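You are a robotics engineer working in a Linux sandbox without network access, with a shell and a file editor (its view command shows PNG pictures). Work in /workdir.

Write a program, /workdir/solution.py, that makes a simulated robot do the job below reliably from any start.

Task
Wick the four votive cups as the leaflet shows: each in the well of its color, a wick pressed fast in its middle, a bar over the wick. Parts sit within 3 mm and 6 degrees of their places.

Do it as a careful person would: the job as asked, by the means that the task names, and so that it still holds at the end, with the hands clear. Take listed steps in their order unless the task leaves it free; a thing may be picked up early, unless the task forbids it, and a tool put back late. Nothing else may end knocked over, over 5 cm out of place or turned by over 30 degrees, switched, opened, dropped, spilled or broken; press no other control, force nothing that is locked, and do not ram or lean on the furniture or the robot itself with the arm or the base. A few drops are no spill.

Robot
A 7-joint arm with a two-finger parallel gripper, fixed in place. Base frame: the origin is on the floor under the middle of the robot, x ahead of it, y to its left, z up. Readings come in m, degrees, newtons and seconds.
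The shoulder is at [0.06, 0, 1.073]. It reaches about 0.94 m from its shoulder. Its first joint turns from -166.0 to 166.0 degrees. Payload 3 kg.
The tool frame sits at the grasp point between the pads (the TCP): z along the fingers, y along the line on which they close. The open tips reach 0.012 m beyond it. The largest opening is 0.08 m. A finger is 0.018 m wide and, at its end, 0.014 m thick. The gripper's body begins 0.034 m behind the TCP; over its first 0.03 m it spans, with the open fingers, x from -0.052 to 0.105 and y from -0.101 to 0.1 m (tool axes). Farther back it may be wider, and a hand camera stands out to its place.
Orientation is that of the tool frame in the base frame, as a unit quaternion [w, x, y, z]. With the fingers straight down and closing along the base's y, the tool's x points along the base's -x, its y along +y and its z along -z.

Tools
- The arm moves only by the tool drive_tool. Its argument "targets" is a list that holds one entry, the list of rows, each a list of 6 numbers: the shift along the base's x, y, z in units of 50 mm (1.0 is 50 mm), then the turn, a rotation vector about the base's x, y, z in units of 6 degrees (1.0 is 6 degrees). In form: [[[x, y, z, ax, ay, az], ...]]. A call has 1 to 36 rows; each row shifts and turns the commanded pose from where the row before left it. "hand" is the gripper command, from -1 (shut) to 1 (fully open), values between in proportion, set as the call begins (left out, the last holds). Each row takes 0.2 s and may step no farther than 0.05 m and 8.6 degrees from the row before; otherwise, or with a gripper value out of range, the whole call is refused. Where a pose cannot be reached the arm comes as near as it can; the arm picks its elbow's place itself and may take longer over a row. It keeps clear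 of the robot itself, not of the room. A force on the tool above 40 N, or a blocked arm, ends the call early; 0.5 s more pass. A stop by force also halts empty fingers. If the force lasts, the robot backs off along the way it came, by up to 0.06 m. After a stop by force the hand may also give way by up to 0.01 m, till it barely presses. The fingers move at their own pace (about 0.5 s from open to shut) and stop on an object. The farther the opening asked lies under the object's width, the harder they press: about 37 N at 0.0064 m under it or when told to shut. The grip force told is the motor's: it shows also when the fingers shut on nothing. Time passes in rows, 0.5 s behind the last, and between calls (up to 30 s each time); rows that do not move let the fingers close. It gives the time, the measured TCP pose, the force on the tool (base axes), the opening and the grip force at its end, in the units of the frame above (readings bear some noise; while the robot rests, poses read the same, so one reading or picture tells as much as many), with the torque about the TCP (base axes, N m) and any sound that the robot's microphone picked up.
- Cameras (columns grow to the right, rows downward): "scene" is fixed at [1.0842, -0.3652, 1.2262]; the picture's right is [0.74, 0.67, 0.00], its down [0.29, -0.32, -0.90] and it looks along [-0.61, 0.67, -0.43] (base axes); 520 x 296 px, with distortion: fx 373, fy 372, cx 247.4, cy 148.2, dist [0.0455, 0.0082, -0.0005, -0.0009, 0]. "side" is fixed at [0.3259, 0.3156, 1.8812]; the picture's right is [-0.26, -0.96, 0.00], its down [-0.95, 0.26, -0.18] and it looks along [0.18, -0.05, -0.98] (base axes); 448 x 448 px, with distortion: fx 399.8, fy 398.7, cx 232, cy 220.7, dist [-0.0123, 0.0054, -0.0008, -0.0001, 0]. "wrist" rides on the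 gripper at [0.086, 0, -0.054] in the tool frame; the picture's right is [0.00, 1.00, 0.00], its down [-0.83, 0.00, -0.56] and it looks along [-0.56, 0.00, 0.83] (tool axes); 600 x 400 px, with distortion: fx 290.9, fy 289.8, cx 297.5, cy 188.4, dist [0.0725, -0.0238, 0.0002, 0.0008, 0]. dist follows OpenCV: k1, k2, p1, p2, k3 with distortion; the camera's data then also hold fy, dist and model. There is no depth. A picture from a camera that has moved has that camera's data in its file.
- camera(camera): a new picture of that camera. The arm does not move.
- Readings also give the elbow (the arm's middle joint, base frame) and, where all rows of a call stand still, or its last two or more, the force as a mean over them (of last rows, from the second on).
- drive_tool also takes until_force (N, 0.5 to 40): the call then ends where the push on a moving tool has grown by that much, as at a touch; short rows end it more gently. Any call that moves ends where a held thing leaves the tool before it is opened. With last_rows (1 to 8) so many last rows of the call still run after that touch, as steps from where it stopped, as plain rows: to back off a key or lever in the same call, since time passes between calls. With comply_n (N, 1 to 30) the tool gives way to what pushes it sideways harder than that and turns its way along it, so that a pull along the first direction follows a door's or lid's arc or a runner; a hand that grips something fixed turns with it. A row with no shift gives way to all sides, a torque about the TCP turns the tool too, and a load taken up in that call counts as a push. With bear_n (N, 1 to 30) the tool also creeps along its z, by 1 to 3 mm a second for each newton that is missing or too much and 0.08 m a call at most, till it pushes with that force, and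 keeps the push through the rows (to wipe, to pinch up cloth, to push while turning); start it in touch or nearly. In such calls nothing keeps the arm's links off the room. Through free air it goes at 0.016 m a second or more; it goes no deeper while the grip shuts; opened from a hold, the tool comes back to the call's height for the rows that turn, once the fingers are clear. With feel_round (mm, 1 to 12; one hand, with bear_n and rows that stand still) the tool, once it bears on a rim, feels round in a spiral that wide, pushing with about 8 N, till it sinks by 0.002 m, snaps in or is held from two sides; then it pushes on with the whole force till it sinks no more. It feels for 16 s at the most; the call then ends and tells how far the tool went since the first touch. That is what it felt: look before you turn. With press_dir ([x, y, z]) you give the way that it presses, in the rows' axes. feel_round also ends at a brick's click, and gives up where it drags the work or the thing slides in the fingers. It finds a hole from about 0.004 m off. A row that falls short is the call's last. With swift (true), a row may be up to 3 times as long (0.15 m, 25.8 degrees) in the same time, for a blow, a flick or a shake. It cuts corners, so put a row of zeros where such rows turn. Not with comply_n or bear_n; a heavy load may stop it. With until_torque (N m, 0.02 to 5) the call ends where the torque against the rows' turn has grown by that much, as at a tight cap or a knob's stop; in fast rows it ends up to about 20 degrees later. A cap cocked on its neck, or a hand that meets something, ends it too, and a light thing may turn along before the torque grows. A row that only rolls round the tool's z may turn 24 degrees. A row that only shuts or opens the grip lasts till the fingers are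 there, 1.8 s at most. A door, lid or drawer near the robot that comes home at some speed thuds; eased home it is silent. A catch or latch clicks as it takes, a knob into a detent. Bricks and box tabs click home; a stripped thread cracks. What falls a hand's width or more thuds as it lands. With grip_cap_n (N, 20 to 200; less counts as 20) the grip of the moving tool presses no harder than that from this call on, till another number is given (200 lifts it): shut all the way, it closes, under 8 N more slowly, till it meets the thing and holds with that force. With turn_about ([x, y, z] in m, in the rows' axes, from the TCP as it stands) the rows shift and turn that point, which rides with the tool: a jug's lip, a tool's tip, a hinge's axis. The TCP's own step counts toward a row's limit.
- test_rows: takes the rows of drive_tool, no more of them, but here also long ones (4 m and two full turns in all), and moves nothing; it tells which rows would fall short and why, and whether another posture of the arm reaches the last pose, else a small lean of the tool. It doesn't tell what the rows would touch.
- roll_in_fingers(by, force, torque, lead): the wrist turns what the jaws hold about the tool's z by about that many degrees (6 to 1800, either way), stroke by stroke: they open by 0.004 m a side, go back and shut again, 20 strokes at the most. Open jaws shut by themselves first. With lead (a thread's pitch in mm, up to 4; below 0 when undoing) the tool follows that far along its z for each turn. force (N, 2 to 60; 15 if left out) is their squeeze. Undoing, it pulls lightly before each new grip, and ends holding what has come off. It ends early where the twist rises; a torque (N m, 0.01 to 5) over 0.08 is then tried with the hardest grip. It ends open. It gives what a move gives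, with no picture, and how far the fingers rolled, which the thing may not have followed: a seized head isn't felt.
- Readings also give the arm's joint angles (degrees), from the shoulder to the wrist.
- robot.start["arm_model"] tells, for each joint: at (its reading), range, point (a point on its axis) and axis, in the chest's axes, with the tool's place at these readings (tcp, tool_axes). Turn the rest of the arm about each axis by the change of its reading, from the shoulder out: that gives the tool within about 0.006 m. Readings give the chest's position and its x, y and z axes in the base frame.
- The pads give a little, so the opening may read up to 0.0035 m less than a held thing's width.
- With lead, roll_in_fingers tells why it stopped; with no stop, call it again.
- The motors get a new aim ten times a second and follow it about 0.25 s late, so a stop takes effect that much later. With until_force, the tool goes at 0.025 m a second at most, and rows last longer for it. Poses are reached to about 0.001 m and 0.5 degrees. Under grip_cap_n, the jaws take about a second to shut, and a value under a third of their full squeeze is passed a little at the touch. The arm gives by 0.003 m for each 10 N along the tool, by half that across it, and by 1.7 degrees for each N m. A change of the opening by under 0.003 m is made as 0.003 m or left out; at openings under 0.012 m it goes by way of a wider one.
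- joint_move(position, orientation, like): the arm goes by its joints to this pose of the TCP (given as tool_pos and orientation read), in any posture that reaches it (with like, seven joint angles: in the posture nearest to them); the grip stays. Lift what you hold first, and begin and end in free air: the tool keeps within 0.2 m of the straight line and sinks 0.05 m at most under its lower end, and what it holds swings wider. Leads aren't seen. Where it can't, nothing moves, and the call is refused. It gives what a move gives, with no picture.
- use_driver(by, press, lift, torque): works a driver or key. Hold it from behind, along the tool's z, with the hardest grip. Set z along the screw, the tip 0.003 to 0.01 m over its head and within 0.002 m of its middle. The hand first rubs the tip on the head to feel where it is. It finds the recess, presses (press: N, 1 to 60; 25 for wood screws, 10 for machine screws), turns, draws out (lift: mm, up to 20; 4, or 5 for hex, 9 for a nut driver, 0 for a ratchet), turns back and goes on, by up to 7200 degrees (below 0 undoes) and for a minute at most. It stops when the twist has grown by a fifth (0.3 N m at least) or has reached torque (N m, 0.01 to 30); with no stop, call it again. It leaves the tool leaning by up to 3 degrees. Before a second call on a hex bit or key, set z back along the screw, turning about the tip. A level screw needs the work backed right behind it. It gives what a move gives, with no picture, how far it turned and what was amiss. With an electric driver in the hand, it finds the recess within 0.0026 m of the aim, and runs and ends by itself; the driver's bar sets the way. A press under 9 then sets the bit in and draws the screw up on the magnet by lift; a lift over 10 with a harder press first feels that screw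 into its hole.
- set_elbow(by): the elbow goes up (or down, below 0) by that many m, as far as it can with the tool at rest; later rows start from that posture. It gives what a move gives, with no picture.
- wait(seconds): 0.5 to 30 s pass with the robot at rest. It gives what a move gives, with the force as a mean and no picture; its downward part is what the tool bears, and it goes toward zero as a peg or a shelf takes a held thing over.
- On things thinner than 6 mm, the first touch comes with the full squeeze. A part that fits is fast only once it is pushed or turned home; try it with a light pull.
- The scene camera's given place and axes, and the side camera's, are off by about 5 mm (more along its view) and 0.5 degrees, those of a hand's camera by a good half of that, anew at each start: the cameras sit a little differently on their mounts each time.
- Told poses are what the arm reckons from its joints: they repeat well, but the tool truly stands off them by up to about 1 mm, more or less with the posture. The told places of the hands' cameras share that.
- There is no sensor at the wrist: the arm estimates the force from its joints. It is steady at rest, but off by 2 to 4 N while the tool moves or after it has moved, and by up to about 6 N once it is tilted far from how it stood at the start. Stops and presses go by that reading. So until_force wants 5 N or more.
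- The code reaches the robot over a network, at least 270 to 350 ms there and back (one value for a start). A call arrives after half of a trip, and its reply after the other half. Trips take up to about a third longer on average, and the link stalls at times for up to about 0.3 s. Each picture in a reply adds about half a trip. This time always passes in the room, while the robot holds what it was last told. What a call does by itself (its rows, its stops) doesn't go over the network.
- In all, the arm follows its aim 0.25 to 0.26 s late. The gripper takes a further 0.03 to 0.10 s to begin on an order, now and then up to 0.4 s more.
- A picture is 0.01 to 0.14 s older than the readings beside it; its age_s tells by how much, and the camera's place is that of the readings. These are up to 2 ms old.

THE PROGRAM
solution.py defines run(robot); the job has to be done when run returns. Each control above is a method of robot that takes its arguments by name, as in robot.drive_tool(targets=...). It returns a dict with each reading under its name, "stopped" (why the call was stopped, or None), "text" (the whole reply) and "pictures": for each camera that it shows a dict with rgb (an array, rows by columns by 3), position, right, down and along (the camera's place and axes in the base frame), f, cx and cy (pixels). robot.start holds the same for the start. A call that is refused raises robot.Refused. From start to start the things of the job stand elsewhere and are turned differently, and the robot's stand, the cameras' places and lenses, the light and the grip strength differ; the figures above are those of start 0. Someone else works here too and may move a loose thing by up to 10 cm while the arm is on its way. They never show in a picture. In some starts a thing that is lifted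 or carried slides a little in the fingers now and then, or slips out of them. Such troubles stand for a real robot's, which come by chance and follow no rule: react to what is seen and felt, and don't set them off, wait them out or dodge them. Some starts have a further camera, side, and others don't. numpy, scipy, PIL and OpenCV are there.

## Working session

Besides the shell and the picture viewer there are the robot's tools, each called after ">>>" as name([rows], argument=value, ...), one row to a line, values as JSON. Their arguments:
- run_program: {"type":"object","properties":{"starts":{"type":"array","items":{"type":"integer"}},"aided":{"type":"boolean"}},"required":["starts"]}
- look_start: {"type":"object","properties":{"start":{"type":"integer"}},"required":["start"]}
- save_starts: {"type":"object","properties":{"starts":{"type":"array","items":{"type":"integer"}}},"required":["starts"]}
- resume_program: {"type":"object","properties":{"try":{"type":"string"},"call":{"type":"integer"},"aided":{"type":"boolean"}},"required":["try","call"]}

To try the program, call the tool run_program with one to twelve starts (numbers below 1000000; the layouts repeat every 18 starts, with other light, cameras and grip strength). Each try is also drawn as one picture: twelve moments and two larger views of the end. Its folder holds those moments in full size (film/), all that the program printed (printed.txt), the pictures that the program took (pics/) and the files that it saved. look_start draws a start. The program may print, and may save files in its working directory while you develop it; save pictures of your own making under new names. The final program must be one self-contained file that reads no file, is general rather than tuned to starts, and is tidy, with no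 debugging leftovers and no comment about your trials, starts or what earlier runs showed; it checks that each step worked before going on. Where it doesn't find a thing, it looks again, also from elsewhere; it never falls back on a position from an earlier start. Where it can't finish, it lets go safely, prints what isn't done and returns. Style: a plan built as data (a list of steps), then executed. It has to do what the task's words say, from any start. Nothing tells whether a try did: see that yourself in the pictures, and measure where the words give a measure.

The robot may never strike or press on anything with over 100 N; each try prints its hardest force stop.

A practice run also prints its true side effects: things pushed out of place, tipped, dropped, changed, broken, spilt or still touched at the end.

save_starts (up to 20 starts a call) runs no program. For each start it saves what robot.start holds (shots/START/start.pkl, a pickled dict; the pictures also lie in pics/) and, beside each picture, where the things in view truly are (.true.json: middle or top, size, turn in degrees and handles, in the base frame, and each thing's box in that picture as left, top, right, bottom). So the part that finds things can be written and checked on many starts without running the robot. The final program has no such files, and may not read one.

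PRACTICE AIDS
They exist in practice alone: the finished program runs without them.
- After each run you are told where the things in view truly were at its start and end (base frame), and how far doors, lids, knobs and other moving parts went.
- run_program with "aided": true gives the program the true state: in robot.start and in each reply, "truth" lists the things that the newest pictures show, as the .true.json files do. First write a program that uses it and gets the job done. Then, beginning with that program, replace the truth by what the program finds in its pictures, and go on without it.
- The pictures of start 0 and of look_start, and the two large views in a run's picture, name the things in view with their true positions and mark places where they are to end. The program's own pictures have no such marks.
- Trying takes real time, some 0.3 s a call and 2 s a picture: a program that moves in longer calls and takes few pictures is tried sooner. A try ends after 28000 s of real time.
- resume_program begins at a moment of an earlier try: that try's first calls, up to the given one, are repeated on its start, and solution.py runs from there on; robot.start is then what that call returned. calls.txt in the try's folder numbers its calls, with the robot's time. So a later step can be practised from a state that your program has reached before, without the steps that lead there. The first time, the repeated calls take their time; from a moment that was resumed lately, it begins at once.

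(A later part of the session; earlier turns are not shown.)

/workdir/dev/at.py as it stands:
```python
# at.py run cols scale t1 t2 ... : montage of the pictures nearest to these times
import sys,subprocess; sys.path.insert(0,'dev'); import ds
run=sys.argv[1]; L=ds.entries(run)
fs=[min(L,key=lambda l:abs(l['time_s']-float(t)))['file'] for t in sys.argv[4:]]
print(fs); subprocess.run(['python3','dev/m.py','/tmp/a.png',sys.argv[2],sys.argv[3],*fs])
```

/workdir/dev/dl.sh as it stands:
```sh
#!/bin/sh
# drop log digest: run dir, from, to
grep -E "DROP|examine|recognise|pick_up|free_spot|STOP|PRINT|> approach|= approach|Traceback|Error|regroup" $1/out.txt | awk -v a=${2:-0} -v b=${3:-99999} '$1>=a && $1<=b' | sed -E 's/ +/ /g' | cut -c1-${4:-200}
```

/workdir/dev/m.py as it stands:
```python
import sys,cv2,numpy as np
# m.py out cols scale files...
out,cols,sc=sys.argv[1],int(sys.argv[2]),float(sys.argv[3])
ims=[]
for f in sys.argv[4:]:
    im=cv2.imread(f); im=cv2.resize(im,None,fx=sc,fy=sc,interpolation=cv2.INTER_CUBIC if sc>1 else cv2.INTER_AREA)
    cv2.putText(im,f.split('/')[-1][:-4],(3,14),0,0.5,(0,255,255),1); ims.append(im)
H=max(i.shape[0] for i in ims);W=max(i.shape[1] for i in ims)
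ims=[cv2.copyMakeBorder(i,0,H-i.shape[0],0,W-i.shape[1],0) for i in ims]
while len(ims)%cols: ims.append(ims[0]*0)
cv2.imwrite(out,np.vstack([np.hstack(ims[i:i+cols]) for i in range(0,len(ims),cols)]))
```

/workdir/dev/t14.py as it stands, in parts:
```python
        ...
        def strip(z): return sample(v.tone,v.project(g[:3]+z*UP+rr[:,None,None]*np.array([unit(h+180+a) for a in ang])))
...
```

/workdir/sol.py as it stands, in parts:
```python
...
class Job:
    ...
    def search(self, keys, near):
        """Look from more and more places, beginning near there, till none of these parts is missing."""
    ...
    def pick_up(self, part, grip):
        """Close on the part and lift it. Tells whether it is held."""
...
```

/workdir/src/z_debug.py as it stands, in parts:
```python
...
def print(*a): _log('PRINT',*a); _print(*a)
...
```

>>> run_program(starts=[120,121,122,124,126,128], aided=true)

```text
start 120: the program ran to its end; ended at 1121 s after 546 calls; force stops 0; side effects: none; picture: runs/045_start120/film.png
truly, at the start (base frame, m): pouring plate middle [0.016, 0.619, 0.75], turned -79.0 degrees; white votive cup middle [-0.274, 0.671, 0.766], turned 142.0 degrees; votive wick middle [0.156, 0.679, 0.777], turned 160.0 degrees; centering bar middle [0.273, 0.581, 0.747], turned -15.0 degrees; green votive cup middle [-0.153, 0.484, 0.766], turned 32.0 degrees; votive wick middle [0.261, 0.635, 0.777], turned 6.0 degrees; centering bar middle [0.251, 0.496, 0.747], turned 56.0 degrees; blue votive cup middle [-0.309, 0.47, 0.766], turned -48.0 degrees; votive wick middle [0.317, 0.661, 0.777], turned 14.0 degrees; centering bar middle [0.345, 0.546, 0.747], turned 102.0 degrees; red votive cup middle [-0.169, 0.577, 0.766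], turned -145.0 degrees; votive wick middle [0.362, 0.657, 0.777], turned -164.0 degrees; centering bar middle [0.438, 0.592, 0.747], turned 46.0 degrees
truly, at the end (base frame, m): pouring plate middle [0.016, 0.619, 0.75], turned -79.0 degrees; white votive cup middle [0.004, 0.748, 0.778], turned 34.0 degrees; votive wick middle [0.003, 0.748, 0.796], turned 72.0 degrees; centering bar middle [0.019, 0.664, 0.806], turned 11.0 degrees; green votive cup middle [0.02, 0.664, 0.778], turned -170.0 degrees; votive wick middle [0.019, 0.664, 0.796], turned -47.0 degrees; centering bar middle [0.052, 0.495, 0.806], turned 11.0 degrees; blue votive cup middle [-0.02, 0.572, 0.786], turned -173.0 degrees; votive wick middle [0.052, 0.495, 0.795], turned -50.0 degrees; centering bar middle [0.119, 0.513, 0.754], turned 6.0 degrees; red votive cup middle [0.053, 0.495, 0.778], turned 121.0 degrees; votive wick middle [0.123, 0.513, 0.778], turned 176.0 degrees; centering bar middle [0.003, 0.749, 0.806], turned 11.0 degrees
truly, parts that move: blue mailer right inner wall turns from 90 (shut) to 0 (open) degrees: 0 at the start, 0 to 0 on the way, 0 at the end; blue mailer right front ear turns from 90 (shut) to 0 (open) degrees: -0 at the start, -0 to -0 on the way, -0 at the end; blue mailer right wall top turns from 90 (shut) to 0 (open) degrees: 0 at the start, 0 to 0 on the way, 0 at the end
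green cup: the cup slipped out of the fingers
blue cup: the cup slipped out of the fingers
blue cup: the arm does not get where it should
blue cup: the arm does not get where it should
blue cup: the arm does not get where it should
wick in the green cup: the wick slipped out of the fingers
wick in the red cup: the wick slipped out of the fingers
bar on the green cup: the bar slipped out of the fingers
bar on the red cup: the bar slipped out of the fingers
Not done: blue cup, wick in the blue cup, bar on the blue cup

start 121: the program ran to its end; ended at 872 s after 455 calls; force stops 0; side effects: none; picture: runs/045_start121/film.png
truly, at the start (base frame, m): pouring plate middle [0.431, 0.484, 0.75], turned 46.0 degrees; white votive cup middle [0.168, 0.582, 0.766], turned -126.0 degrees; votive wick middle [0.69, 0.404, 0.777], turned 168.0 degrees; centering bar middle [0.506, 0.363, 0.747], turned 65.0 degrees; green votive cup middle [0.248, 0.5, 0.766], turned -122.0 degrees; votive wick middle [0.739, 0.222, 0.777], turned -13.0 degrees; centering bar middle [0.743, 0.372, 0.747], turned -162.0 degrees; blue votive cup middle [0.381, 0.763, 0.766], turned 67.0 degrees; votive wick middle [0.631, 0.27, 0.777], turned -73.0 degrees; centering bar middle [0.625, 0.121, 0.747], turned 78.0 degrees; red votive cup middle [0.286, 0.645, 0.766], turned -47.0 degrees; votive wick middle [0.722, 0.114, 0.777], turned -175.0 degrees; centering bar middle [0.773, 0.152, 0.747], turned 175.0 degrees
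truly, at the end (base frame, m): pouring plate middle [0.431, 0.484, 0.75], turned 46.0 degrees; white votive cup middle [0.333, 0.4, 0.778], turned -66.0 degrees; votive wick middle [0.393, 0.462, 0.795], turned -105.0 degrees; centering bar middle [0.565, 0.387, 0.748], turned -56.0 degrees; green votive cup middle [0.393, 0.462, 0.778], turned -88.0 degrees; votive wick middle [0.454, 0.522, 0.796], turned 136.0 degrees; centering bar middle [0.454, 0.523, 0.806], turned -44.0 degrees; blue votive cup middle [0.453, 0.523, 0.778], turned 174.0 degrees; votive wick middle [0.334, 0.4, 0.795], turned 16.0 degrees; centering bar middle [0.393, 0.461, 0.806], turned 136.0 degrees; red votive cup middle [0.512, 0.585, 0.778], turned 13.0 degrees; votive wick middle [0.491, 0.491, 0.797], turned -16.0 degrees; centering bar middle [0.334, 0.399, 0.806], turned -44.0 degrees
truly, parts that move: blue mailer right inner wall turns from 90 (shut) to 0 (open) degrees: 0 at the start, 0 to 0 on the way, 0 at the end
green cup: the cup slipped out of the fingers
blue cup: the cup slipped out of the fingers
wick in the green cup: the wick slipped out of the fingers
wick in the blue cup: the wick slipped out of the fingers
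wick in the red cup: there is no wick that the hand can get at
wick in the red cup: there is no wick that the hand can get at
wick in the red cup: there is no wick that the hand can get at
wick in the red cup: there is no wick that the hand can get at
bar on the green cup: the bar slipped out of the fingers
bar on the blue cup: the bar slipped out of the fingers
Not done: wick in the red cup, bar on the red cup

start 122: the program ran to its end; ended at 1303 s after 535 calls; force stops 0; side effects: none; picture: runs/045_start122/film.png
truly, at the start (base frame, m): pouring plate middle [0.314, 0.509, 0.75], turned -94.0 degrees; white votive cup middle [0.055, 0.381, 0.766], turned -141.0 degrees; votive wick middle [0.48, 0.561, 0.777], turned -14.0 degrees; centering bar middle [0.466, 0.478, 0.747], turned -43.0 degrees; green votive cup middle [0.126, 0.502, 0.766], turned -54.0 degrees; votive wick middle [0.519, 0.601, 0.777], turned -11.0 degrees; centering bar middle [0.593, 0.513, 0.747], turned 83.0 degrees; blue votive cup middle [-0.115, 0.622, 0.766], turned 120.0 degrees; votive wick middle [0.607, 0.696, 0.777], turned -14.0 degrees; centering bar middle [0.548, 0.409, 0.747], turned 85.0 degrees; red votive cup middle [-0.06, 0.371, 0.766], turned -66.0 degrees; votive wick middle [0.718, 0.456, 0.777], turned 4.0 degrees; centering bar middle [0.639, 0.372, 0.747], turned 51.0 degrees
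truly, at the end (base frame, m): pouring plate middle [0.314, 0.509, 0.75], turned -94.0 degrees; white votive cup middle [0.336, 0.636, 0.778], turned 124.0 degrees; votive wick middle [0.337, 0.636, 0.796], turned -65.0 degrees; centering bar middle [0.466, 0.478, 0.747], turned -43.0 degrees; green votive cup middle [0.329, 0.551, 0.778], turned 124.0 degrees; votive wick middle [0.329, 0.552, 0.795], turned -65.0 degrees; centering bar middle [0.593, 0.513, 0.747], turned 83.0 degrees; blue votive cup middle [0.266, 0.474, 0.786], turned 10.0 degrees; votive wick middle [0.607, 0.696, 0.777], turned -14.0 degrees; centering bar middle [0.548, 0.409, 0.747], turned 85.0 degrees; red votive cup middle [0.316, 0.38, 0.778], turned -176.0 degrees; votive wick middle [0.514, 0.56, 0.777], turned 16.0 degrees; centering bar middle [0.639, 0.372, 0.747], turned 51.0 degrees; leaflet middle [0.368, 0.865, 0.873], turned 0.0 degrees
truly, parts that move: blue mailer right inner wall turns from 90 (shut) to 0 (open) degrees: 0 at the start, 0 to 0 on the way, 0 at the end; blue mailer right back ear turns from 90 (shut) to 0 (open) degrees: 0 at the start, 0 to 0 on the way, 0 at the end; blue mailer right wall top turns from 90 (shut) to 0 (open) degrees: 0 at the start, 0 to 0 on the way, 0 at the end; blue mailer right outer wall turns from 90 (shut) to 0 (open) degrees: -0 at the start, -0 to -0 on the way, -0 at the end; blue mailer right front ear turns from 90 (shut) to 0 (open) degrees: -0 at the start, -0 to -0 on the way, -0 at the end; blue mailer right lid wing turns from 90 (shut) to 0 (open) degrees: 0 at the start, 0 to 0 on the way, 0 at the end; blue mailer lid turns from 90 (shut) to 0 (open) degrees: -0 at the start, -0 to -0 on the way, -0 at the end; blue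 mailer tuck flap turns from 90 (shut) to 0 (open) degrees: -0 at the start, -0 to -0 on the way, -0 at the end
green cup: the cup slipped out of the fingers
blue cup: the cup slipped out of the fingers
blue cup: there is no cup that the hand can get at
blue cup: the arm does not get where it should
blue cup: there is no cup that the hand can get at
wick in the green cup: the wick slipped out of the fingers
TIME CAP

start 124: the program ran to its end; ended at 1301 s after 589 calls; force stops 0; side effects: none; picture: runs/045_start124/film.png
truly, at the start (base frame, m): pouring plate middle [0.029, 0.636, 0.75], turned -20.0 degrees; white votive cup middle [-0.184, 0.426, 0.766], turned -134.0 degrees; votive wick middle [0.292, 0.631, 0.777], turned -153.0 degrees; centering bar middle [0.317, 0.711, 0.747], turned 36.0 degrees; green votive cup middle [0.182, 0.433, 0.766], turned -7.0 degrees; votive wick middle [0.336, 0.575, 0.777], turned 3.0 degrees; centering bar middle [0.318, 0.517, 0.747], turned 19.0 degrees; blue votive cup middle [-0.071, 0.46, 0.766], turned 106.0 degrees; votive wick middle [0.438, 0.499, 0.777], turned -75.0 degrees; centering bar middle [0.34, 0.431, 0.747], turned 116.0 degrees; red votive cup middle [-0.336, 0.619, 0.766], turned -125.0 degrees; votive wick middle [0.436, 0.629, 0.777], turned 145.0 degrees; centering bar middle [0.42, 0.429, 0.747], turned 89.0 degrees
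truly, at the end (base frame, m): pouring plate middle [0.029, 0.636, 0.75], turned -20.0 degrees; white votive cup middle [-0.089, 0.691, 0.778], turned 177.0 degrees; votive wick middle [0.184, 0.673, 0.755], turned 141.0 degrees; centering bar middle [-0.087, 0.698, 0.792], turned 108.0 degrees; green votive cup middle [-0.008, 0.661, 0.778], turned 49.0 degrees; votive wick middle [-0.008, 0.661, 0.795], turned 10.0 degrees; centering bar middle [0.318, 0.517, 0.747], turned 19.0 degrees; blue votive cup middle [0.066, 0.602, 0.786], turned 80.0 degrees; votive wick middle [-0.097, 0.686, 0.797], turned -36.0 degrees; centering bar middle [-0.009, 0.661, 0.806], turned 70.0 degrees; red votive cup middle [0.154, 0.603, 0.778], turned -175.0 degrees; votive wick middle [0.153, 0.603, 0.795], turned 131.0 degrees; centering bar middle [-0.046, 0.678, 0.767], turned 68.0 degrees; leaflet middle [-0.048, 0.86, 0.873], turned 0.0 degrees; match pack middle [-0.52, 0.6, 0.748], turned 0.0 degrees; sealed travel tin middle [-0.52, 0.49, 0.75], turned 0.0 degrees
truly, parts that move: blue mailer right inner wall turns from 90 (shut) to 0 (open) degrees: 0 at the start, 0 to 0 on the way, 0 at the end; blue mailer right wall top turns from 90 (shut) to 0 (open) degrees: 0 at the start, 0 to 0 on the way, 0 at the end; blue mailer right front ear turns from 90 (shut) to 0 (open) degrees: -0 at the start, -0 to -0 on the way, -0 at the end
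green cup: the cup slipped out of the fingers
blue cup: the cup slipped out of the fingers
blue cup: there is no cup that the hand can get at
blue cup: there is no cup that the hand can get at
blue cup: there is no cup that the hand can get at
wick in the green cup: the wick slipped out of the fingers
wick in the red cup: the wick slipped out of the fingers
bar on the white cup: the bar does not go down onto the cup
bar on the white cup: the bar slipped out of the fingers
bar on the white cup: the bar does not sit in its place
bar on the white cup: no wick stands upright in the white cup
bar on the green cup: the bar slipped out of the fingers
TIME CAP

start 126: the program ran to its end; ended at 1079 s after 522 calls; force stops 0; side effects: none; picture: runs/045_start126/film.png
truly, at the start (base frame, m): pouring plate middle [0.602, 0.407, 0.75], turned 94.0 degrees; white votive cup middle [0.293, 0.68, 0.766], turned 23.0 degrees; votive wick middle [0.762, 0.277, 0.777], turned -44.0 degrees; centering bar middle [0.657, 0.154, 0.747], turned 17.0 degrees; green votive cup middle [0.422, 0.274, 0.766], turned -146.0 degrees; votive wick middle [0.798, 0.257, 0.777], turned -55.0 degrees; centering bar middle [0.862, 0.343, 0.747], turned 164.0 degrees; blue votive cup middle [0.44, 0.625, 0.766], turned -111.0 degrees; votive wick middle [0.838, 0.134, 0.777], turned -11.0 degrees; centering bar middle [0.725, 0.007, 0.747], turned 51.0 degrees; red votive cup middle [0.284, 0.474, 0.766], turned -29.0 degrees; votive wick middle [0.801, 0.091, 0.777], turned -57.0 degrees; centering bar middle [0.689, 0.107, 0.747], turned 54.0 degrees
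truly, at the end (base frame, m): pouring plate middle [0.602, 0.407, 0.75], turned 94.0 degrees; white votive cup middle [0.599, 0.277, 0.778], turned -48.0 degrees; votive wick middle [0.586, 0.449, 0.795], turned -56.0 degrees; centering bar middle [0.637, 0.467, 0.768], turned -41.0 degrees; green votive cup middle [0.593, 0.363, 0.778], turned 119.0 degrees; votive wick middle [0.581, 0.535, 0.795], turned -175.0 degrees; centering bar middle [0.587, 0.449, 0.806], turned -176.0 degrees; blue votive cup middle [0.587, 0.448, 0.778], turned 136.0 degrees; votive wick middle [0.599, 0.278, 0.795], turned 4.0 degrees; centering bar middle [0.598, 0.278, 0.806], turned 4.0 degrees; red votive cup middle [0.58, 0.535, 0.778], turned -85.0 degrees; votive wick middle [0.592, 0.364, 0.796], turned -57.0 degrees; centering bar middle [0.593, 0.364, 0.806], turned -176.0 degrees
truly, parts that move: blue mailer right inner wall turns from 90 (shut) to 0 (open) degrees: 0 at the start, 0 to 0 on the way, 0 at the end; blue mailer right wall top turns from 90 (shut) to 0 (open) degrees: 0 at the start, 0 to 0 on the way, 0 at the end; blue mailer right front ear turns from 90 (shut) to 0 (open) degrees: -0 at the start, -0 to -0 on the way, -0 at the end
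green cup: the cup slipped out of the fingers
blue cup: the cup slipped out of the fingers
wick in the green cup: the wick slipped out of the fingers
wick in the blue cup: the wick slipped out of the fingers
bar on the green cup: the bar slipped out of the fingers
bar on the blue cup: the bar slipped out of the fingers
bar on the red cup: there is no bar that the hand can get at
bar on the red cup: there is no bar that the hand can get at
bar on the red cup: there is no bar that the hand can get at
bar on the red cup: there is no bar that the hand can get at
Not done: bar on the red cup

start 128: the program ran to its end; ended at 1267 s after 622 calls; force stops 0; side effects: none; picture: runs/045_start128/film.png
truly, at the start (base frame, m): pouring plate middle [0.31, 0.586, 0.75], turned -139.0 degrees; white votive cup middle [0.185, 0.658, 0.766], turned -85.0 degrees; votive wick middle [0.48, 0.448, 0.777], turned 171.0 degrees; centering bar middle [0.407, 0.47, 0.747], turned 150.0 degrees; green votive cup middle [0.11, 0.576, 0.766], turned 19.0 degrees; votive wick middle [0.541, 0.441, 0.777], turned 87.0 degrees; centering bar middle [0.617, 0.508, 0.747], turned -142.0 degrees; blue votive cup middle [0.028, 0.644, 0.766], turned 163.0 degrees; votive wick middle [0.721, 0.342, 0.777], turned -60.0 degrees; centering bar middle [0.67, 0.463, 0.747], turned -103.0 degrees; red votive cup middle [0.109, 0.736, 0.766], turned 79.0 degrees; votive wick middle [0.693, 0.29, 0.777], turned -7.0 degrees; centering bar middle [0.518, 0.128, 0.747], turned 28.0 degrees
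truly, at the end (base frame, m): pouring plate middle [0.31, 0.586, 0.75], turned -139.0 degrees; white votive cup middle [0.414, 0.663, 0.778], turned -28.0 degrees; votive wick middle [0.415, 0.663, 0.795], turned -109.0 degrees; centering bar middle [0.285, 0.55, 0.806], turned 131.0 degrees; green votive cup middle [0.35, 0.606, 0.778], turned 139.0 degrees; votive wick middle [0.349, 0.606, 0.796], turned -110.0 degrees; centering bar middle [0.539, 0.651, 0.748], turned -37.0 degrees; blue votive cup middle [0.285, 0.549, 0.778], turned -57.0 degrees; votive wick middle [0.22, 0.492, 0.795], turned 131.0 degrees; centering bar middle [0.349, 0.606, 0.806], turned -49.0 degrees; red votive cup middle [0.221, 0.492, 0.778], turned 120.0 degrees; votive wick middle [0.284, 0.55, 0.795], turned 72.0 degrees; centering bar middle [0.416, 0.663, 0.806], turned 131.0 degrees
truly, parts that move: blue mailer right inner wall turns from 90 (shut) to 0 (open) degrees: 0 at the start, 0 to 0 on the way, 0 at the end; blue mailer right wall top turns from 90 (shut) to 0 (open) degrees: 0 at the start, 0 to 0 on the way, 0 at the end; blue mailer right front ear turns from 90 (shut) to 0 (open) degrees: -0 at the start, -0 to -0 on the way, -0 at the end
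green cup: the cup slipped out of the fingers
blue cup: the cup slipped out of the fingers
blue cup: the arm does not get where it should
wick in the green cup: the wick slipped out of the fingers
wick in the blue cup: the wick slipped out of the fingers
bar on the green cup: the bar slipped out of the fingers
bar on the blue cup: the bar slipped out of the fingers
bar on the red cup: there is no bar that the hand can get at
bar on the red cup: there is no bar that the hand can get at
bar on the red cup: there is no bar that the hand can get at
bar on the red cup: there is no bar that the hand can get at
Not done: bar on the red cup
```

```bash
cd /workdir && cat > dev/dl2.py <<'E'
# digest after each drop: dl2.py run [maxlines] [kind]
import sys,re
L=[re.sub(' +',' ',l).strip() for l in open(sys.argv[1]+'/out.txt')]; n=int(sys.argv[2]) if len(sys.argv)>2 else 4; kind=sys.argv[3] if len(sys.argv)>3 else ''
c=0; on=False
short=lambda l: re.sub(r'(\d\.\d{3})\d+',r'\1',re.sub(r'(\d{2,}\.)\d+',r'\1',l)).replace('[ ','[').replace(' ]',']')
for l in L:
    if 'DROP' in l: c=0; on=kind in l; on and print(short(l)[:90])
    elif on and re.search(r'recognise|Traceback|Error|STOP stopped in row \d+: the (held|arm)|out of reach|free_spot|pick_up.*False',l) and c<n: c+=1; print('   ',short(l)[:175])
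E
for s in 120 121 122; do echo == $s; python3 dev/dl2.py runs/045_start$s 4; done
```

```text
== 120
111. #53 DROP topple cup [-0.104 0.552 0.900 71. -69.]
    127. #64 recognise <cup [-0.122 0.499 0.791 113.] l0 p0 s0.81 m0> mid [-0.122 0.499 0.765] truth ([-0.122, 0.499, 0.766], 0) cpu 4.5
201. #98 DROP plate cup [-0.020 0.570 0.865 10. 0.]
    218. #109 recognise <cup [-0.020 0.574 0.801 353.] l23 p0 s0.46 m0> mid [-0.019 0.584 0.777] truth ([-0.02, 0.572, 0.786], 0) cpu 16.
    248. #117 recognise <cup [-0.016 0.572 0.796 363.] l32 p0 s0.39 m0> mid [-0.017 0.586 0.774] truth ([-0.02, 0.572, 0.786], 0) cpu 8.6
    273. #127 recognise <cup [-0.022 0.573 0.796 409.] l20 p0 s0.43 m0> mid [-0.029 0.579 0.771] truth ([-0.02, 0.572, 0.786], 0) cpu 4.6
    295. #137 recognise <cup [-0.015 0.576 0.796 304.] l49 p0 s0.34 m0> mid [0.000 0.587 0.779] truth ([-0.02, 0.572, 0.786], 0) cpu 7.7
654. #283 DROP topple wick [0.180 0.654 0.846 53. 0.051]
    670. #294 recognise <wick [0.180 0.654 0.739 -0.243] l0 p0 s0.71 m0> mid [0.180 0.654 0.777] truth ([0.181, 0.655, 0.777], 0) cpu 0.6
728. #324 DROP plate wick [0.103 0.506 0.890 10. -0.217]
    753. #339 recognise <wick [0.104 0.507 0.74 -0.020] l0 p0 s0.59 m0> mid [0.104 0.507 0.777] truth ([0.105, 0.508, 0.777], 0) cpu 0.7
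    855. #394 STOP None ["out of reach, approached as far as the arm can: row 1 (row 1: the arm would meet the robot's body; short by 0.0 m and 3.0 degrees)"] [0.157, 0.585, 0.900
857. #395 DROP topple bar [0.157 0.584 0.9 35. 41.]
    874. #406 recognise <bar [0.158 0.641 0.740 80.] l180 p0 s1.04 m0> mid [0.158 0.641 0.747] truth ([0.159, 0.641, 0.747], 180) cpu 0.6
951. #450 DROP plate bar [0.103 0.506 0.885 11. -0.125]
    968. #461 recognise <bar [0.120 0.513 0.76 186.] l0 p-18 s0.95 m0> mid [0.118 0.512 0.753] truth ([0.119, 0.513, 0.754], 18) cpu 1.3
    989. #470 = free_spot -> ([0.257 0.629 0.760 161. -48.],<bar [0.270 0.625 0.748 71.] l90 p0 s0.90 m0?>)
    1018. #481 recognise <bar [0.269 0.627 0.748 74.] l90 p0 s0.96 m0> mid [0.262 0.629 0.748] truth ([0.263, 0.629, 0.748], 90) cpu 0.8
    1040. #490 = free_spot -> ([0.254 0.630 0.760 164. -48.],<bar [0.264 0.627 0.754 74.] l0 p0 s0.90 m0?>)
== 121
115. #58 DROP topple cup [0.267 0.496 0.899 5.307 70.]
    137. #71 recognise <cup [0.326 0.501 0.791 -0.018] l0 p0 s0.86 m0> mid [0.326 0.501 0.765] truth ([0.326, 0.501, 0.766], 0) cpu 5.1
    190. #100 = free_spot -> ([0.253 0.504 0.78 196. -20.],<cup blue [0.253 0.504 0.792 1.862] l0 p0 s0.90 m0>)
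234. #116 DROP plate cup [0.403 0.572 0.865 135. 0.106]
    251. #127 recognise <cup [0.394 0.586 0.791 155.] l0 p0 s0.85 m0> mid [0.394 0.586 0.765] truth ([0.394, 0.586, 0.766], 0) cpu 4.3
380. #198 DROP topple wick [0.613 0.433 0.846 56. 0.256]
    397. #209 recognise <wick [0.614 0.434 0.740 0.262] l0 p0 s0.86 m0> mid [0.614 0.434 0.777] truth ([0.614, 0.434, 0.777], 0) cpu 0.6
458. #239 DROP plate wick [0.481 0.497 0.891 135. 0.043]
    497. #260 recognise <wick [0.332 0.335 0.754 135.] l83 p0 s0.68 m0> mid [0.358 0.362 0.758] truth ([0.333, 0.4, 0.795], 0) cpu 1.7
615. #319 DROP topple bar [0.592 0.437 0.804 67. 0.584]
    634. #330 recognise <bar [0.541 0.458 0.748 240.] l90 p0 s0.99 m0> mid [0.547 0.455 0.748] truth ([0.547, 0.455, 0.748], 90) cpu 0.7
709. #373 DROP plate bar [0.507 0.472 0.884 135. -0.043]
    729. #384 recognise <bar [0.553 0.557 0.751 225.] l179 p-14 s0.59 m0> mid [0.555 0.559 0.757] truth ([0.547, 0.455, 0.748], 90) cpu 1.3
    751. #393 = free_spot -> ([0.648 0.374 0.755 49. 15.],<bar [0.658 0.396 0.748 229.] l90 p0 s0.90 m0?>)
    775. #403 recognise <bar [0.661 0.399 0.747 231.] l90 p0 s1.00 m0> mid [0.666 0.395 0.747] truth ([0.666, 0.395, 0.748], 90) cpu 0.8
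    793. #412 = free_spot -> ([0.628 0.279 0.760 -44. -48.],<bar [0.621 0.286 0.754 225.] l0 p0 s0.90 m0?>)
== 122
152. #71 DROP topple cup [0.189 0.526 0.899 48. -68.]
    168. #82 recognise <cup [0.154 0.487 0.791 114.] l0 p0 s0.77 m0> mid [0.154 0.487 0.765] truth ([0.154, 0.487, 0.766], 0) cpu 4.5
240. #115 DROP plate cup [0.266 0.474 0.864 -4.585 0.114]
    258. #126 recognise <cup [0.266 0.473 0.812 24.] l0 p0 s0.39 m0> mid [0.266 0.473 0.786] truth ([0.266, 0.474, 0.786], 0) cpu 17.
    287. #134 recognise <cup [0.268 0.477 0.798 329.] l36 p0 s0.40 m0> mid [0.276 0.490 0.776] truth ([0.266, 0.474, 0.786], 0) cpu 9.0
    314. #144 recognise <cup [0.269 0.474 0.799 275.] l33 p0 s0.38 m0> mid [0.283 0.475 0.777] truth ([0.266, 0.474, 0.786], 0) cpu 8.4
    340. #154 recognise <cup [0.260 0.477 0.798 392.] l38 p0 s0.34 m0> mid [0.252 0.491 0.778] truth ([0.266, 0.474, 0.786], 0) cpu 4.3
1215. #474 DROP topple wick [0.459 0.591 0.846 40. 0.441]
    1232. #485 recognise <wick [0.459 0.591 0.74 0.170] l0 p0 s0.70 m0> mid [0.459 0.591 0.777] truth ([0.459, 0.591, 0.777], 0) cpu 0.6
    1284. #512 = free_spot -> ([0.513 0.559 0.807 16. 10.],<wick [0.513 0.559 0.74 -13.] l0 p0 s0.90 m0>)
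```

```bash
cd /workdir && for s in 124 126 128; do echo == $s; python3 dev/dl2.py runs/045_start$s 3; done; grep -h -A3 "DROP plate cup" runs/045_start122/out.txt | head -0; dev/dl.sh runs/045_start122 240 262 150;  python3 dev/at.py runs/045_start122 3 0.8 245 250 253 256 258 258
```

```text
== 124
106. #51 DROP topple cup [0.175 0.449 0.9 74. -68.]
    122. #62 recognise <cup [0.160 0.392 0.792 65.] l0 p0 s0.83 m0> mid [0.160 0.392 0.766] truth ([0.16, 0.392, 0.766], 0) cpu 4.7
190. #98 DROP plate cup [0.058 0.598 0.864 70. 0.]
    207. #109 recognise <cup [0.059 0.603 0.798 305.] l23 p0 s0.48 m0> mid [0.068 0.609 0.774] truth ([0.06, 0.599, 0.786], 0) cpu 8.3
    228. #117 recognise <cup [0.060 0.603 0.799 342.] l35 p0 s0.44 m0> mid [0.065 0.617 0.778] truth ([0.06, 0.599, 0.786], 0) cpu 8.1
    258. #129 recognise <cup [0.044 0.604 0.784 63.] l70 p0 s0.37 m0> mid [0.022 0.615 0.775] truth ([0.06, 0.599, 0.786], 0) cpu 7.8
932. #398 DROP topple wick [0.334 0.664 0.847 62. -0.079]
    949. #409 recognise <wick [0.335 0.662 0.739 -0.081] l0 p0 s0.66 m0> mid [0.335 0.662 0.777] truth ([0.335, 0.662, 0.777], 0) cpu 0.6
1009. #440 DROP plate wick [0.163 0.637 0.890 70. 0.093]
    1028. #451 recognise <wick [0.165 0.643 0.769 150.] l110 p0 s0.86 m0> mid [0.182 0.673 0.756] truth ([0.184, 0.673, 0.755], 112) cpu 0.7
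1115. #498 DROP topple bar [-0.089 0.691 0.900 70. 46.]
    1157. #519 recognise <bar [0.260 0.401 0.754 293.] l0 p0 s0.97 m0> mid [0.260 0.401 0.747] truth ([0.26, 0.401, 0.747], 0) cpu 0.6
1196. #538 DROP plate bar [-0.047 0.678 0.885 70. -0.131]
    1218. #549 recognise <bar [-0.046 0.679 0.774 67.] l0 p0 s0.92 m0> mid [-0.046 0.679 0.767] truth ([-0.046, 0.678, 0.767], 0) cpu 2.6
    1288. #584 recognise <bar [-0.096 0.695 0.815 83.] l180 p20 s0.52 m0> mid [-0.096 0.697 0.821] truth ([-0.087, 0.698, 0.792], 60) cpu 1.4
== 126
111. #54 DROP topple cup [0.477 0.306 0.900 21. -58.]
    126. #65 recognise <cup [0.417 0.282 0.792 125.] l0 p0 s0.83 m0> mid [0.417 0.282 0.766] truth ([0.417, 0.281, 0.766], 0) cpu 4.5
189. #96 DROP plate cup [0.568 0.450 0.864 4.357 0.237]
    206. #107 recognise <cup [0.589 0.450 0.795 277.] l36 p0 s0.45 m0> mid [0.604 0.452 0.774] truth ([0.587, 0.449, 0.778], 0) cpu 16.
    236. #115 recognise <cup [0.587 0.449 0.797 231.] l20 p0 s0.51 m0> mid [0.594 0.444 0.773] truth ([0.587, 0.449, 0.778], 0) cpu 15.
    261. #121 recognise <cup [0.617 0.492 0.799 206.] l20 p0 s0.34 m0> mid [0.621 0.484 0.774] truth ([0.587, 0.449, 0.778], 0) cpu 8.0
550. #248 DROP topple wick [0.752 0.186 0.847 0.802 -0.116]
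    567. #259 recognise <wick [0.751 0.186 0.739 0.029] l0 p0 s0.95 m0> mid [0.751 0.186 0.777] truth ([0.752, 0.185, 0.777], 0) cpu 0.5
625. #290 DROP plate wick [0.679 0.457 0.890 4.242 0.229]
    640. #301 recognise <wick [0.679 0.457 0.74 -0.001] l0 p0 s0.91 m0> mid [0.679 0.457 0.777] truth ([0.68, 0.456, 0.777], 0) cpu 0.7
775. #376 DROP topple bar [0.681 0.150 0.803 46. 0.049]
    794. #387 recognise <bar [0.820 0.320 0.750 133.] l179 p18 s0.38 m0> mid [0.819 0.322 0.757] truth ([0.862, 0.343, 0.747], 0) cpu 0.8
    804. #393 recognise <bar [0.804 0.293 0.74 312.] l180 p0 s0.27 m0> mid [0.804 0.293 0.747] truth ([0.862, 0.343, 0.747], 0) cpu 0.7
    819. #401 recognise <bar [0.818 0.322 0.751 130.] l180 p17 s0.39 m0> mid [0.817 0.323 0.758] truth ([0.862, 0.343, 0.747], 0) cpu 0.8
950. #465 DROP plate bar [0.604 0.452 0.885 4.242 0.224]
    968. #476 recognise <bar [0.642 0.473 0.768 139.] l90 p0 s0.94 m0> mid [0.637 0.468 0.768] truth ([0.637, 0.467, 0.768], 90) cpu 2.7
    998. #486 = free_spot -> ([0.701 0.109 0.759 149. -30.],<bar [0.711 0.103 0.754 149.] l0 p0 s0.90 m0>)
== 128
109. #54 DROP topple cup [0.185 0.595 0.900 123. 56.]
    130. #67 recognise <cup [0.152 0.642 0.792 59.] l0 p0 s0.80 m0> mid [0.152 0.642 0.766] truth ([0.152, 0.643, 0.766], 0) cpu 4.6
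193. #98 DROP plate cup [0.263 0.576 0.865 130. 0.161]
    210. #109 recognise <cup [0.263 0.578 0.801 334.] l22 p0 s0.48 m0> mid [0.267 0.587 0.777] truth ([0.262, 0.577, 0.786], 0) cpu 16.
    253. #123 recognise <cup [0.269 0.579 0.795 295.] l51 p0 s0.36 m0> mid [0.287 0.588 0.779] truth ([0.262, 0.577, 0.786], 0) cpu 8.1
    272. #129 recognise <cup [-0.174 0.867 0.794 366.] l49 p0 s0.40 m0> mid [-0.176 0.887 0.776] truth ([0.109, 0.736, 0.766], 0) cpu 3.5
695. #309 DROP topple wick [0.446 0.535 0.860 91. -0.164]
    712. #320 recognise <wick [0.446 0.535 0.740 0.000] l0 p0 s0.80 m0> mid [0.446 0.535 0.777] truth ([0.447, 0.537, 0.777], 0) cpu 0.6
769. #349 DROP plate wick [0.310 0.521 0.890 130. -0.104]
    787. #360 recognise <wick [0.312 0.519 0.769 403.] l111 p0 s0.94 m0> mid [0.336 0.493 0.756] truth ([0.337, 0.494, 0.756], 113) cpu 1.1
    847. #392 recognise <wick [0.313 0.519 0.769 403.] l111 p0 s0.87 m0> mid [0.337 0.493 0.755] truth ([0.337, 0.494, 0.756], 113) cpu 1.0
    874. #406 recognise <wick [0.312 0.519 0.770 403.] l111 p0 s0.91 m0> mid [0.337 0.493 0.756] truth ([0.337, 0.494, 0.756], 113) cpu 1.1
1056. #503 DROP topple bar [0.484 0.570 0.900 84. 47.]
    1079. #514 recognise <bar [0.543 0.654 0.747 143.] l90 p0 s0.99 m0> mid [0.538 0.649 0.747] truth ([0.539, 0.651, 0.748], 90) cpu 0.8
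1149. #555 DROP plate bar [0.332 0.495 0.885 131. -0.351]
    1166. #566 recognise <bar [0.332 0.493 0.761 131.] l-1 p-19 s0.95 m0> mid [0.331 0.495 0.754] truth ([0.331, 0.496, 0.753], 18) cpu 1.4
    1186. #575 = free_spot -> ([0.407 0.442 0.755 124. 15.],<bar [0.395 0.461 0.754 124.] l0 p0 s0.90 m0?>)
    1209. #585 recognise <bar [0.389 0.461 0.753 136.] l0 p0 s0.98 m0> mid [0.389 0.461 0.746] truth ([0.39, 0.463, 0.747], 0) cpu 0.7
 240.2 #115 DROP plate cup [ 0.2662 0.474 0.864 -4.5858 0.1145]
 242.1 #116 PRINT blue cup: the cup slipped out of the fingers
 249.3 #120 examine <cup blue [ 0.2689 0.4385 0.7678 24. ] l90 p0 s0.71 m0>
 258.1 #126 recognise <cup [ 0.266 0.4738 0.812 24.0004] l0 p0 s0.39 m0> mid [0.266 0.4738 0.786 ] truth ([0.266, 0.474, 0.786], 0) cpu 17.0
['runs/045_start122/pics/149_wrist.png', 'runs/045_start122/pics/149_wrist.png', 'runs/045_start122/pics/151_wrist.png', 'runs/045_start122/pics/153_wrist.png', 'runs/045_start122/pics/156_wrist.png', 'runs/045_start122/pics/156_wrist.png']
```

View /tmp/a.png

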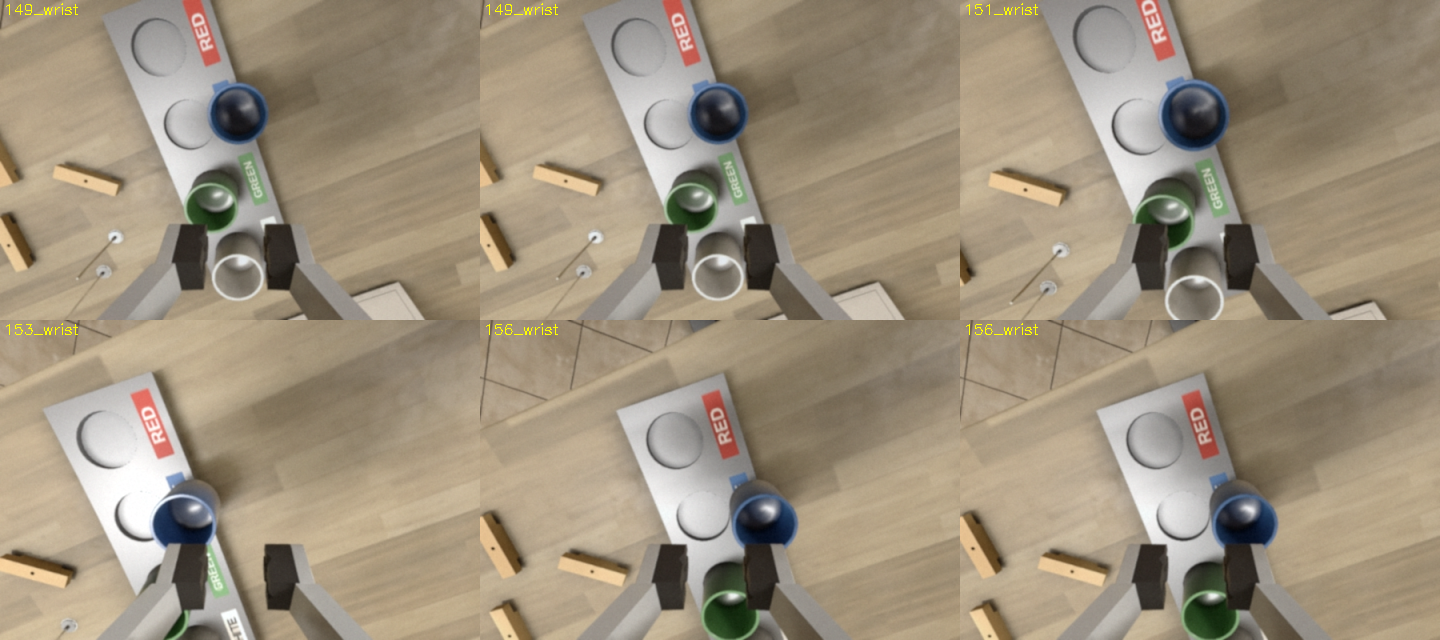

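```bash
cd /workdir && f(){ awk -v a=$2 -v b=$3 '$1>=a && $1<=b' runs/045_start$1/out.txt | grep -v " m plate\| m rim" | sed -E 's/ +/ /g; s/([0-9]\.[0-9]{3})[0-9]+/\1/g' | cut -c1-${4:-170}; }; f 126 776 800; echo; f 128 787 880 | grep -v recogn; echo; f 124 1072 1108; grep -h "out of reach\|STOP stopped in row [0-9]*: the arm" runs/045_start12[028]/out.txt | sed -E 's/ +/ /g' | cut -c1-250 | sed -n '1p;3p;8p;10p'
```

```text
 777.8 #377 PRINT bar on the green cup: the bar slipped out of the fingers
 781.8 #379 > lay_bar green
 781.8 #379 > search ((bar,None)) [ 0.862 0.344 0.754 164. 0. 0. ]
 784.7 #381 examine <bar [ 0.829 0.314 0.748 132. ] l90 p0 s0.30 m0>
 794.3 #387 recognise <bar [ 0.820 0.320 0.750 133.544] l179 p18 s0.38 m0> mid [0.819 0.322 0.757] truth ([0.862, 0.343, 0.747], 0) cpu 0.8
 794.3 #387 examine <bar [ 0.799 0.307 0.748 126. ] l90 p0 s0.29 m0>

 787.7 #360 > approach <wick [0.692 0.289 0.74 0. ] l0 p0 s0.94 m0> <g 30+0 t0+0 h(0, 0, 0.067) w0.002>
 793.9 #362 m wick q0.99 d [-0.8 -0.6 0. 0. 0.3 0.1] tool [ 1.1 0.2 166.9] err [-1.3 -1.5 0. ] tilt 0
 796.9 #364 m wick q0.86 d [ 0.2 -0.2 0. 0. -0. -0. ] tool [ -0. -0.7 102.7] err [-1.1 -1.7 0. ] tilt 0
 802.1 #367 m wick q0.86 d [-0.4 -0.2 -0. 0. 0. 0. ] tool [-0.3 0.9 66.5] err [-1.6 -1.9 -0. ] tilt 0
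 802.1 #367 < approach -> True
 805.9 #369 = pick_up <wick [0.691 0.288 0.74 0. ] l0 p0 s0.94 m0> <g 30+0 t0+0 h(0, 0, 0.067) w0.002> -> True
 814.2 #372 > line_up 0.001
 814.2 #373 m wick q0.66 d [-0. -0.1 0.8 0. 0. -0. ] tool [-0.1 -0.5 66.1] err [ 1.5 -1.9 1.9] tilt 0
 816.6 #374 < line_up -> [ 0.285 0.548 0.823 0. 0.037 -0.016 ]
 824.5 #378 > fix_wick red
 824.5 #378 > approach <wick [ 0.312 0.519 0.769 403.412] l111 p0 s0.90 m0> <g 90+0 t18-94 h(0, 0, 0.045) w0.002>
 827.4 #380 m wick q0.82 d [-1.4 0.6 0.1 0.3 -0. 0. ] tool err [-25.5 26. 38. ] tilt 113
 830.1 #382 m wick q0.81 d [-1. 0.7 0. 0.2 -0. 0. ] tool err [-26.5 26.7 37.9] tilt 113
 835.4 #385 m wick q0.74 d [-3. 3.3 0.1 -0.2 0. 0. ] tool [-48.2 -0.2 3.4] err [ 22.5 -25. 12. ] tilt 0
 838.5 #386 < approach -> False
 838.5 #386 examine <wick [ 0.307 0.524 0.769 403.678] l111 p0 s0.90 m0?>
 847.4 #392 > approach <wick [ 0.313 0.519 0.769 403.306] l111 p0 s0.90 m0> <g 90+0 t18-94 h(0, 0, 0.045) w0.002>
 854.3 #394 m wick q0.87 d [-2.7 1.9 0. 0.5 -0. 0. ] tool err [ 25.2 -27.7 11.1] tilt 0
 857.1 #396 m wick q0.69 d [-1.5 1.4 0.2 0. -0. 0. ] tool err [ 23.8 -26.3 11.2] tilt 0
 862.5 #399 m wick q0.71 d [ 2.1 -1.9 -0.1 -0. 0. 0. ] tool [-41.8 -0.4 1.9] err [-26.2 26.8 36.9] tilt 113
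 865.4 #400 < approach -> False
 865.4 #400 examine <wick [ 0.310 0.520 0.769 403.731] l111 p0 s0.90 m0?>
 874.6 #406 > approach <wick [ 0.312 0.519 0.770 403.271] l111 p0 s0.90 m0> <g 90+0 t24-106 h(0, 0, 0.058) w0.002>

1076.1 #476 m bar q0.85 d [ 0.7 0.5 0.1 -0.1 0. 0. ] tool [-1.4 0.1 4.7] err [1. 1.6 0.1] tilt 0
1076.1 #476 < approach -> True
1079.9 #478 = pick_up <bar [ 0.318 0.712 0.754 36.349] l0 p0 s0.96 m0> <g 0+0 t0+0 h(0, 0, 0.005) w0.016> -> True
1086.4 #480 > wick_offset white
1091.4 #484 < wick_offset -> [0.000 0.001 0. ]
1094.9 #486 > line_up 0.000
1094.9 #487 m bar q0.93 d [ 1.2 -0.1 1.7 -0.2 0.2 -0.8] tool [-0.2 -0.4 4. ] err [-0.3 0.4 1. ] tilt 0
1096.9 #489 m bar q0.93 d [ 1.3 -0.9 1.9 -0.1 0.3 -0.4] tool [ 0.5 -0.4 3.5] err [-0.8 -0.7 1.6] tilt 0
1098.9 #491 m bar q0.93 d [ 1.2 -1.1 2.1 -0. 0.3 -0.4] tool [ 0.7 -0.4 3.3] err [-0.6 -0.1 1. ] tilt 0
1100.7 #492 < line_up -> [-0.089 0.692 0.858 70.437 0.320 -0.361]
1105.1 #493 STOP stopped in row 16: the force on the tool changed by as much as was asked; the commanded pose now lies on the row's line, as far along as the tool got [] 
1105.1 #493 PRINT bar on the white cup: the bar does not go down onto the cup
1107.4 #494 > lay_bar white
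1107.4 #494 > fix_wick white
 387.0 #170 STOP None ["out of reach, approached as far as the arm can: row 4 (row 4: the arm would meet the robot's body; short by 0.009 m and 0.0 degrees)"] [-0.6378, 0.4283, 0.9559] [0.1, 0.6, -0.1] 0.0232 [113.3, 81.2, 85.7, 58.7, -86.2, 77.3, 24
 408.3 #175 STOP None ["out of reach, approached as far as the arm can: row 16 (row 16: the arm would meet the robot's body; short by 0.022 m and 2.0 degrees)"] [-0.5816, 0.366, 0.9318] [-0.6, 0.4, 0.1] 0.0232 [105.7, 54.8, 59.7, 89.1, -59.3, 54.0, 3
 549.7 #228 STOP None ["out of reach, approached as far as the arm can: row 16 (row 16: the arm would meet the robot's body; short by 0.011 m and 1.0 degrees)"] [-0.5894, 0.3593, 0.9276] [1.4, 0.2, 0.4] 0.0232 [106.3, 56.7, 60.8, 88.0, -60.9, 54.8, 3
 855.2 #394 STOP None ["out of reach, approached as far as the arm can: row 1 (row 1: the arm would meet the robot's body; short by 0.0 m and 3.0 degrees)"] [0.1576, 0.585, 0.9002] [0.9, -1.2, 1.8] 0.016 [134.7, 29.0, -56.1, 129.9, -60.0, 7.3, 113.4]
```

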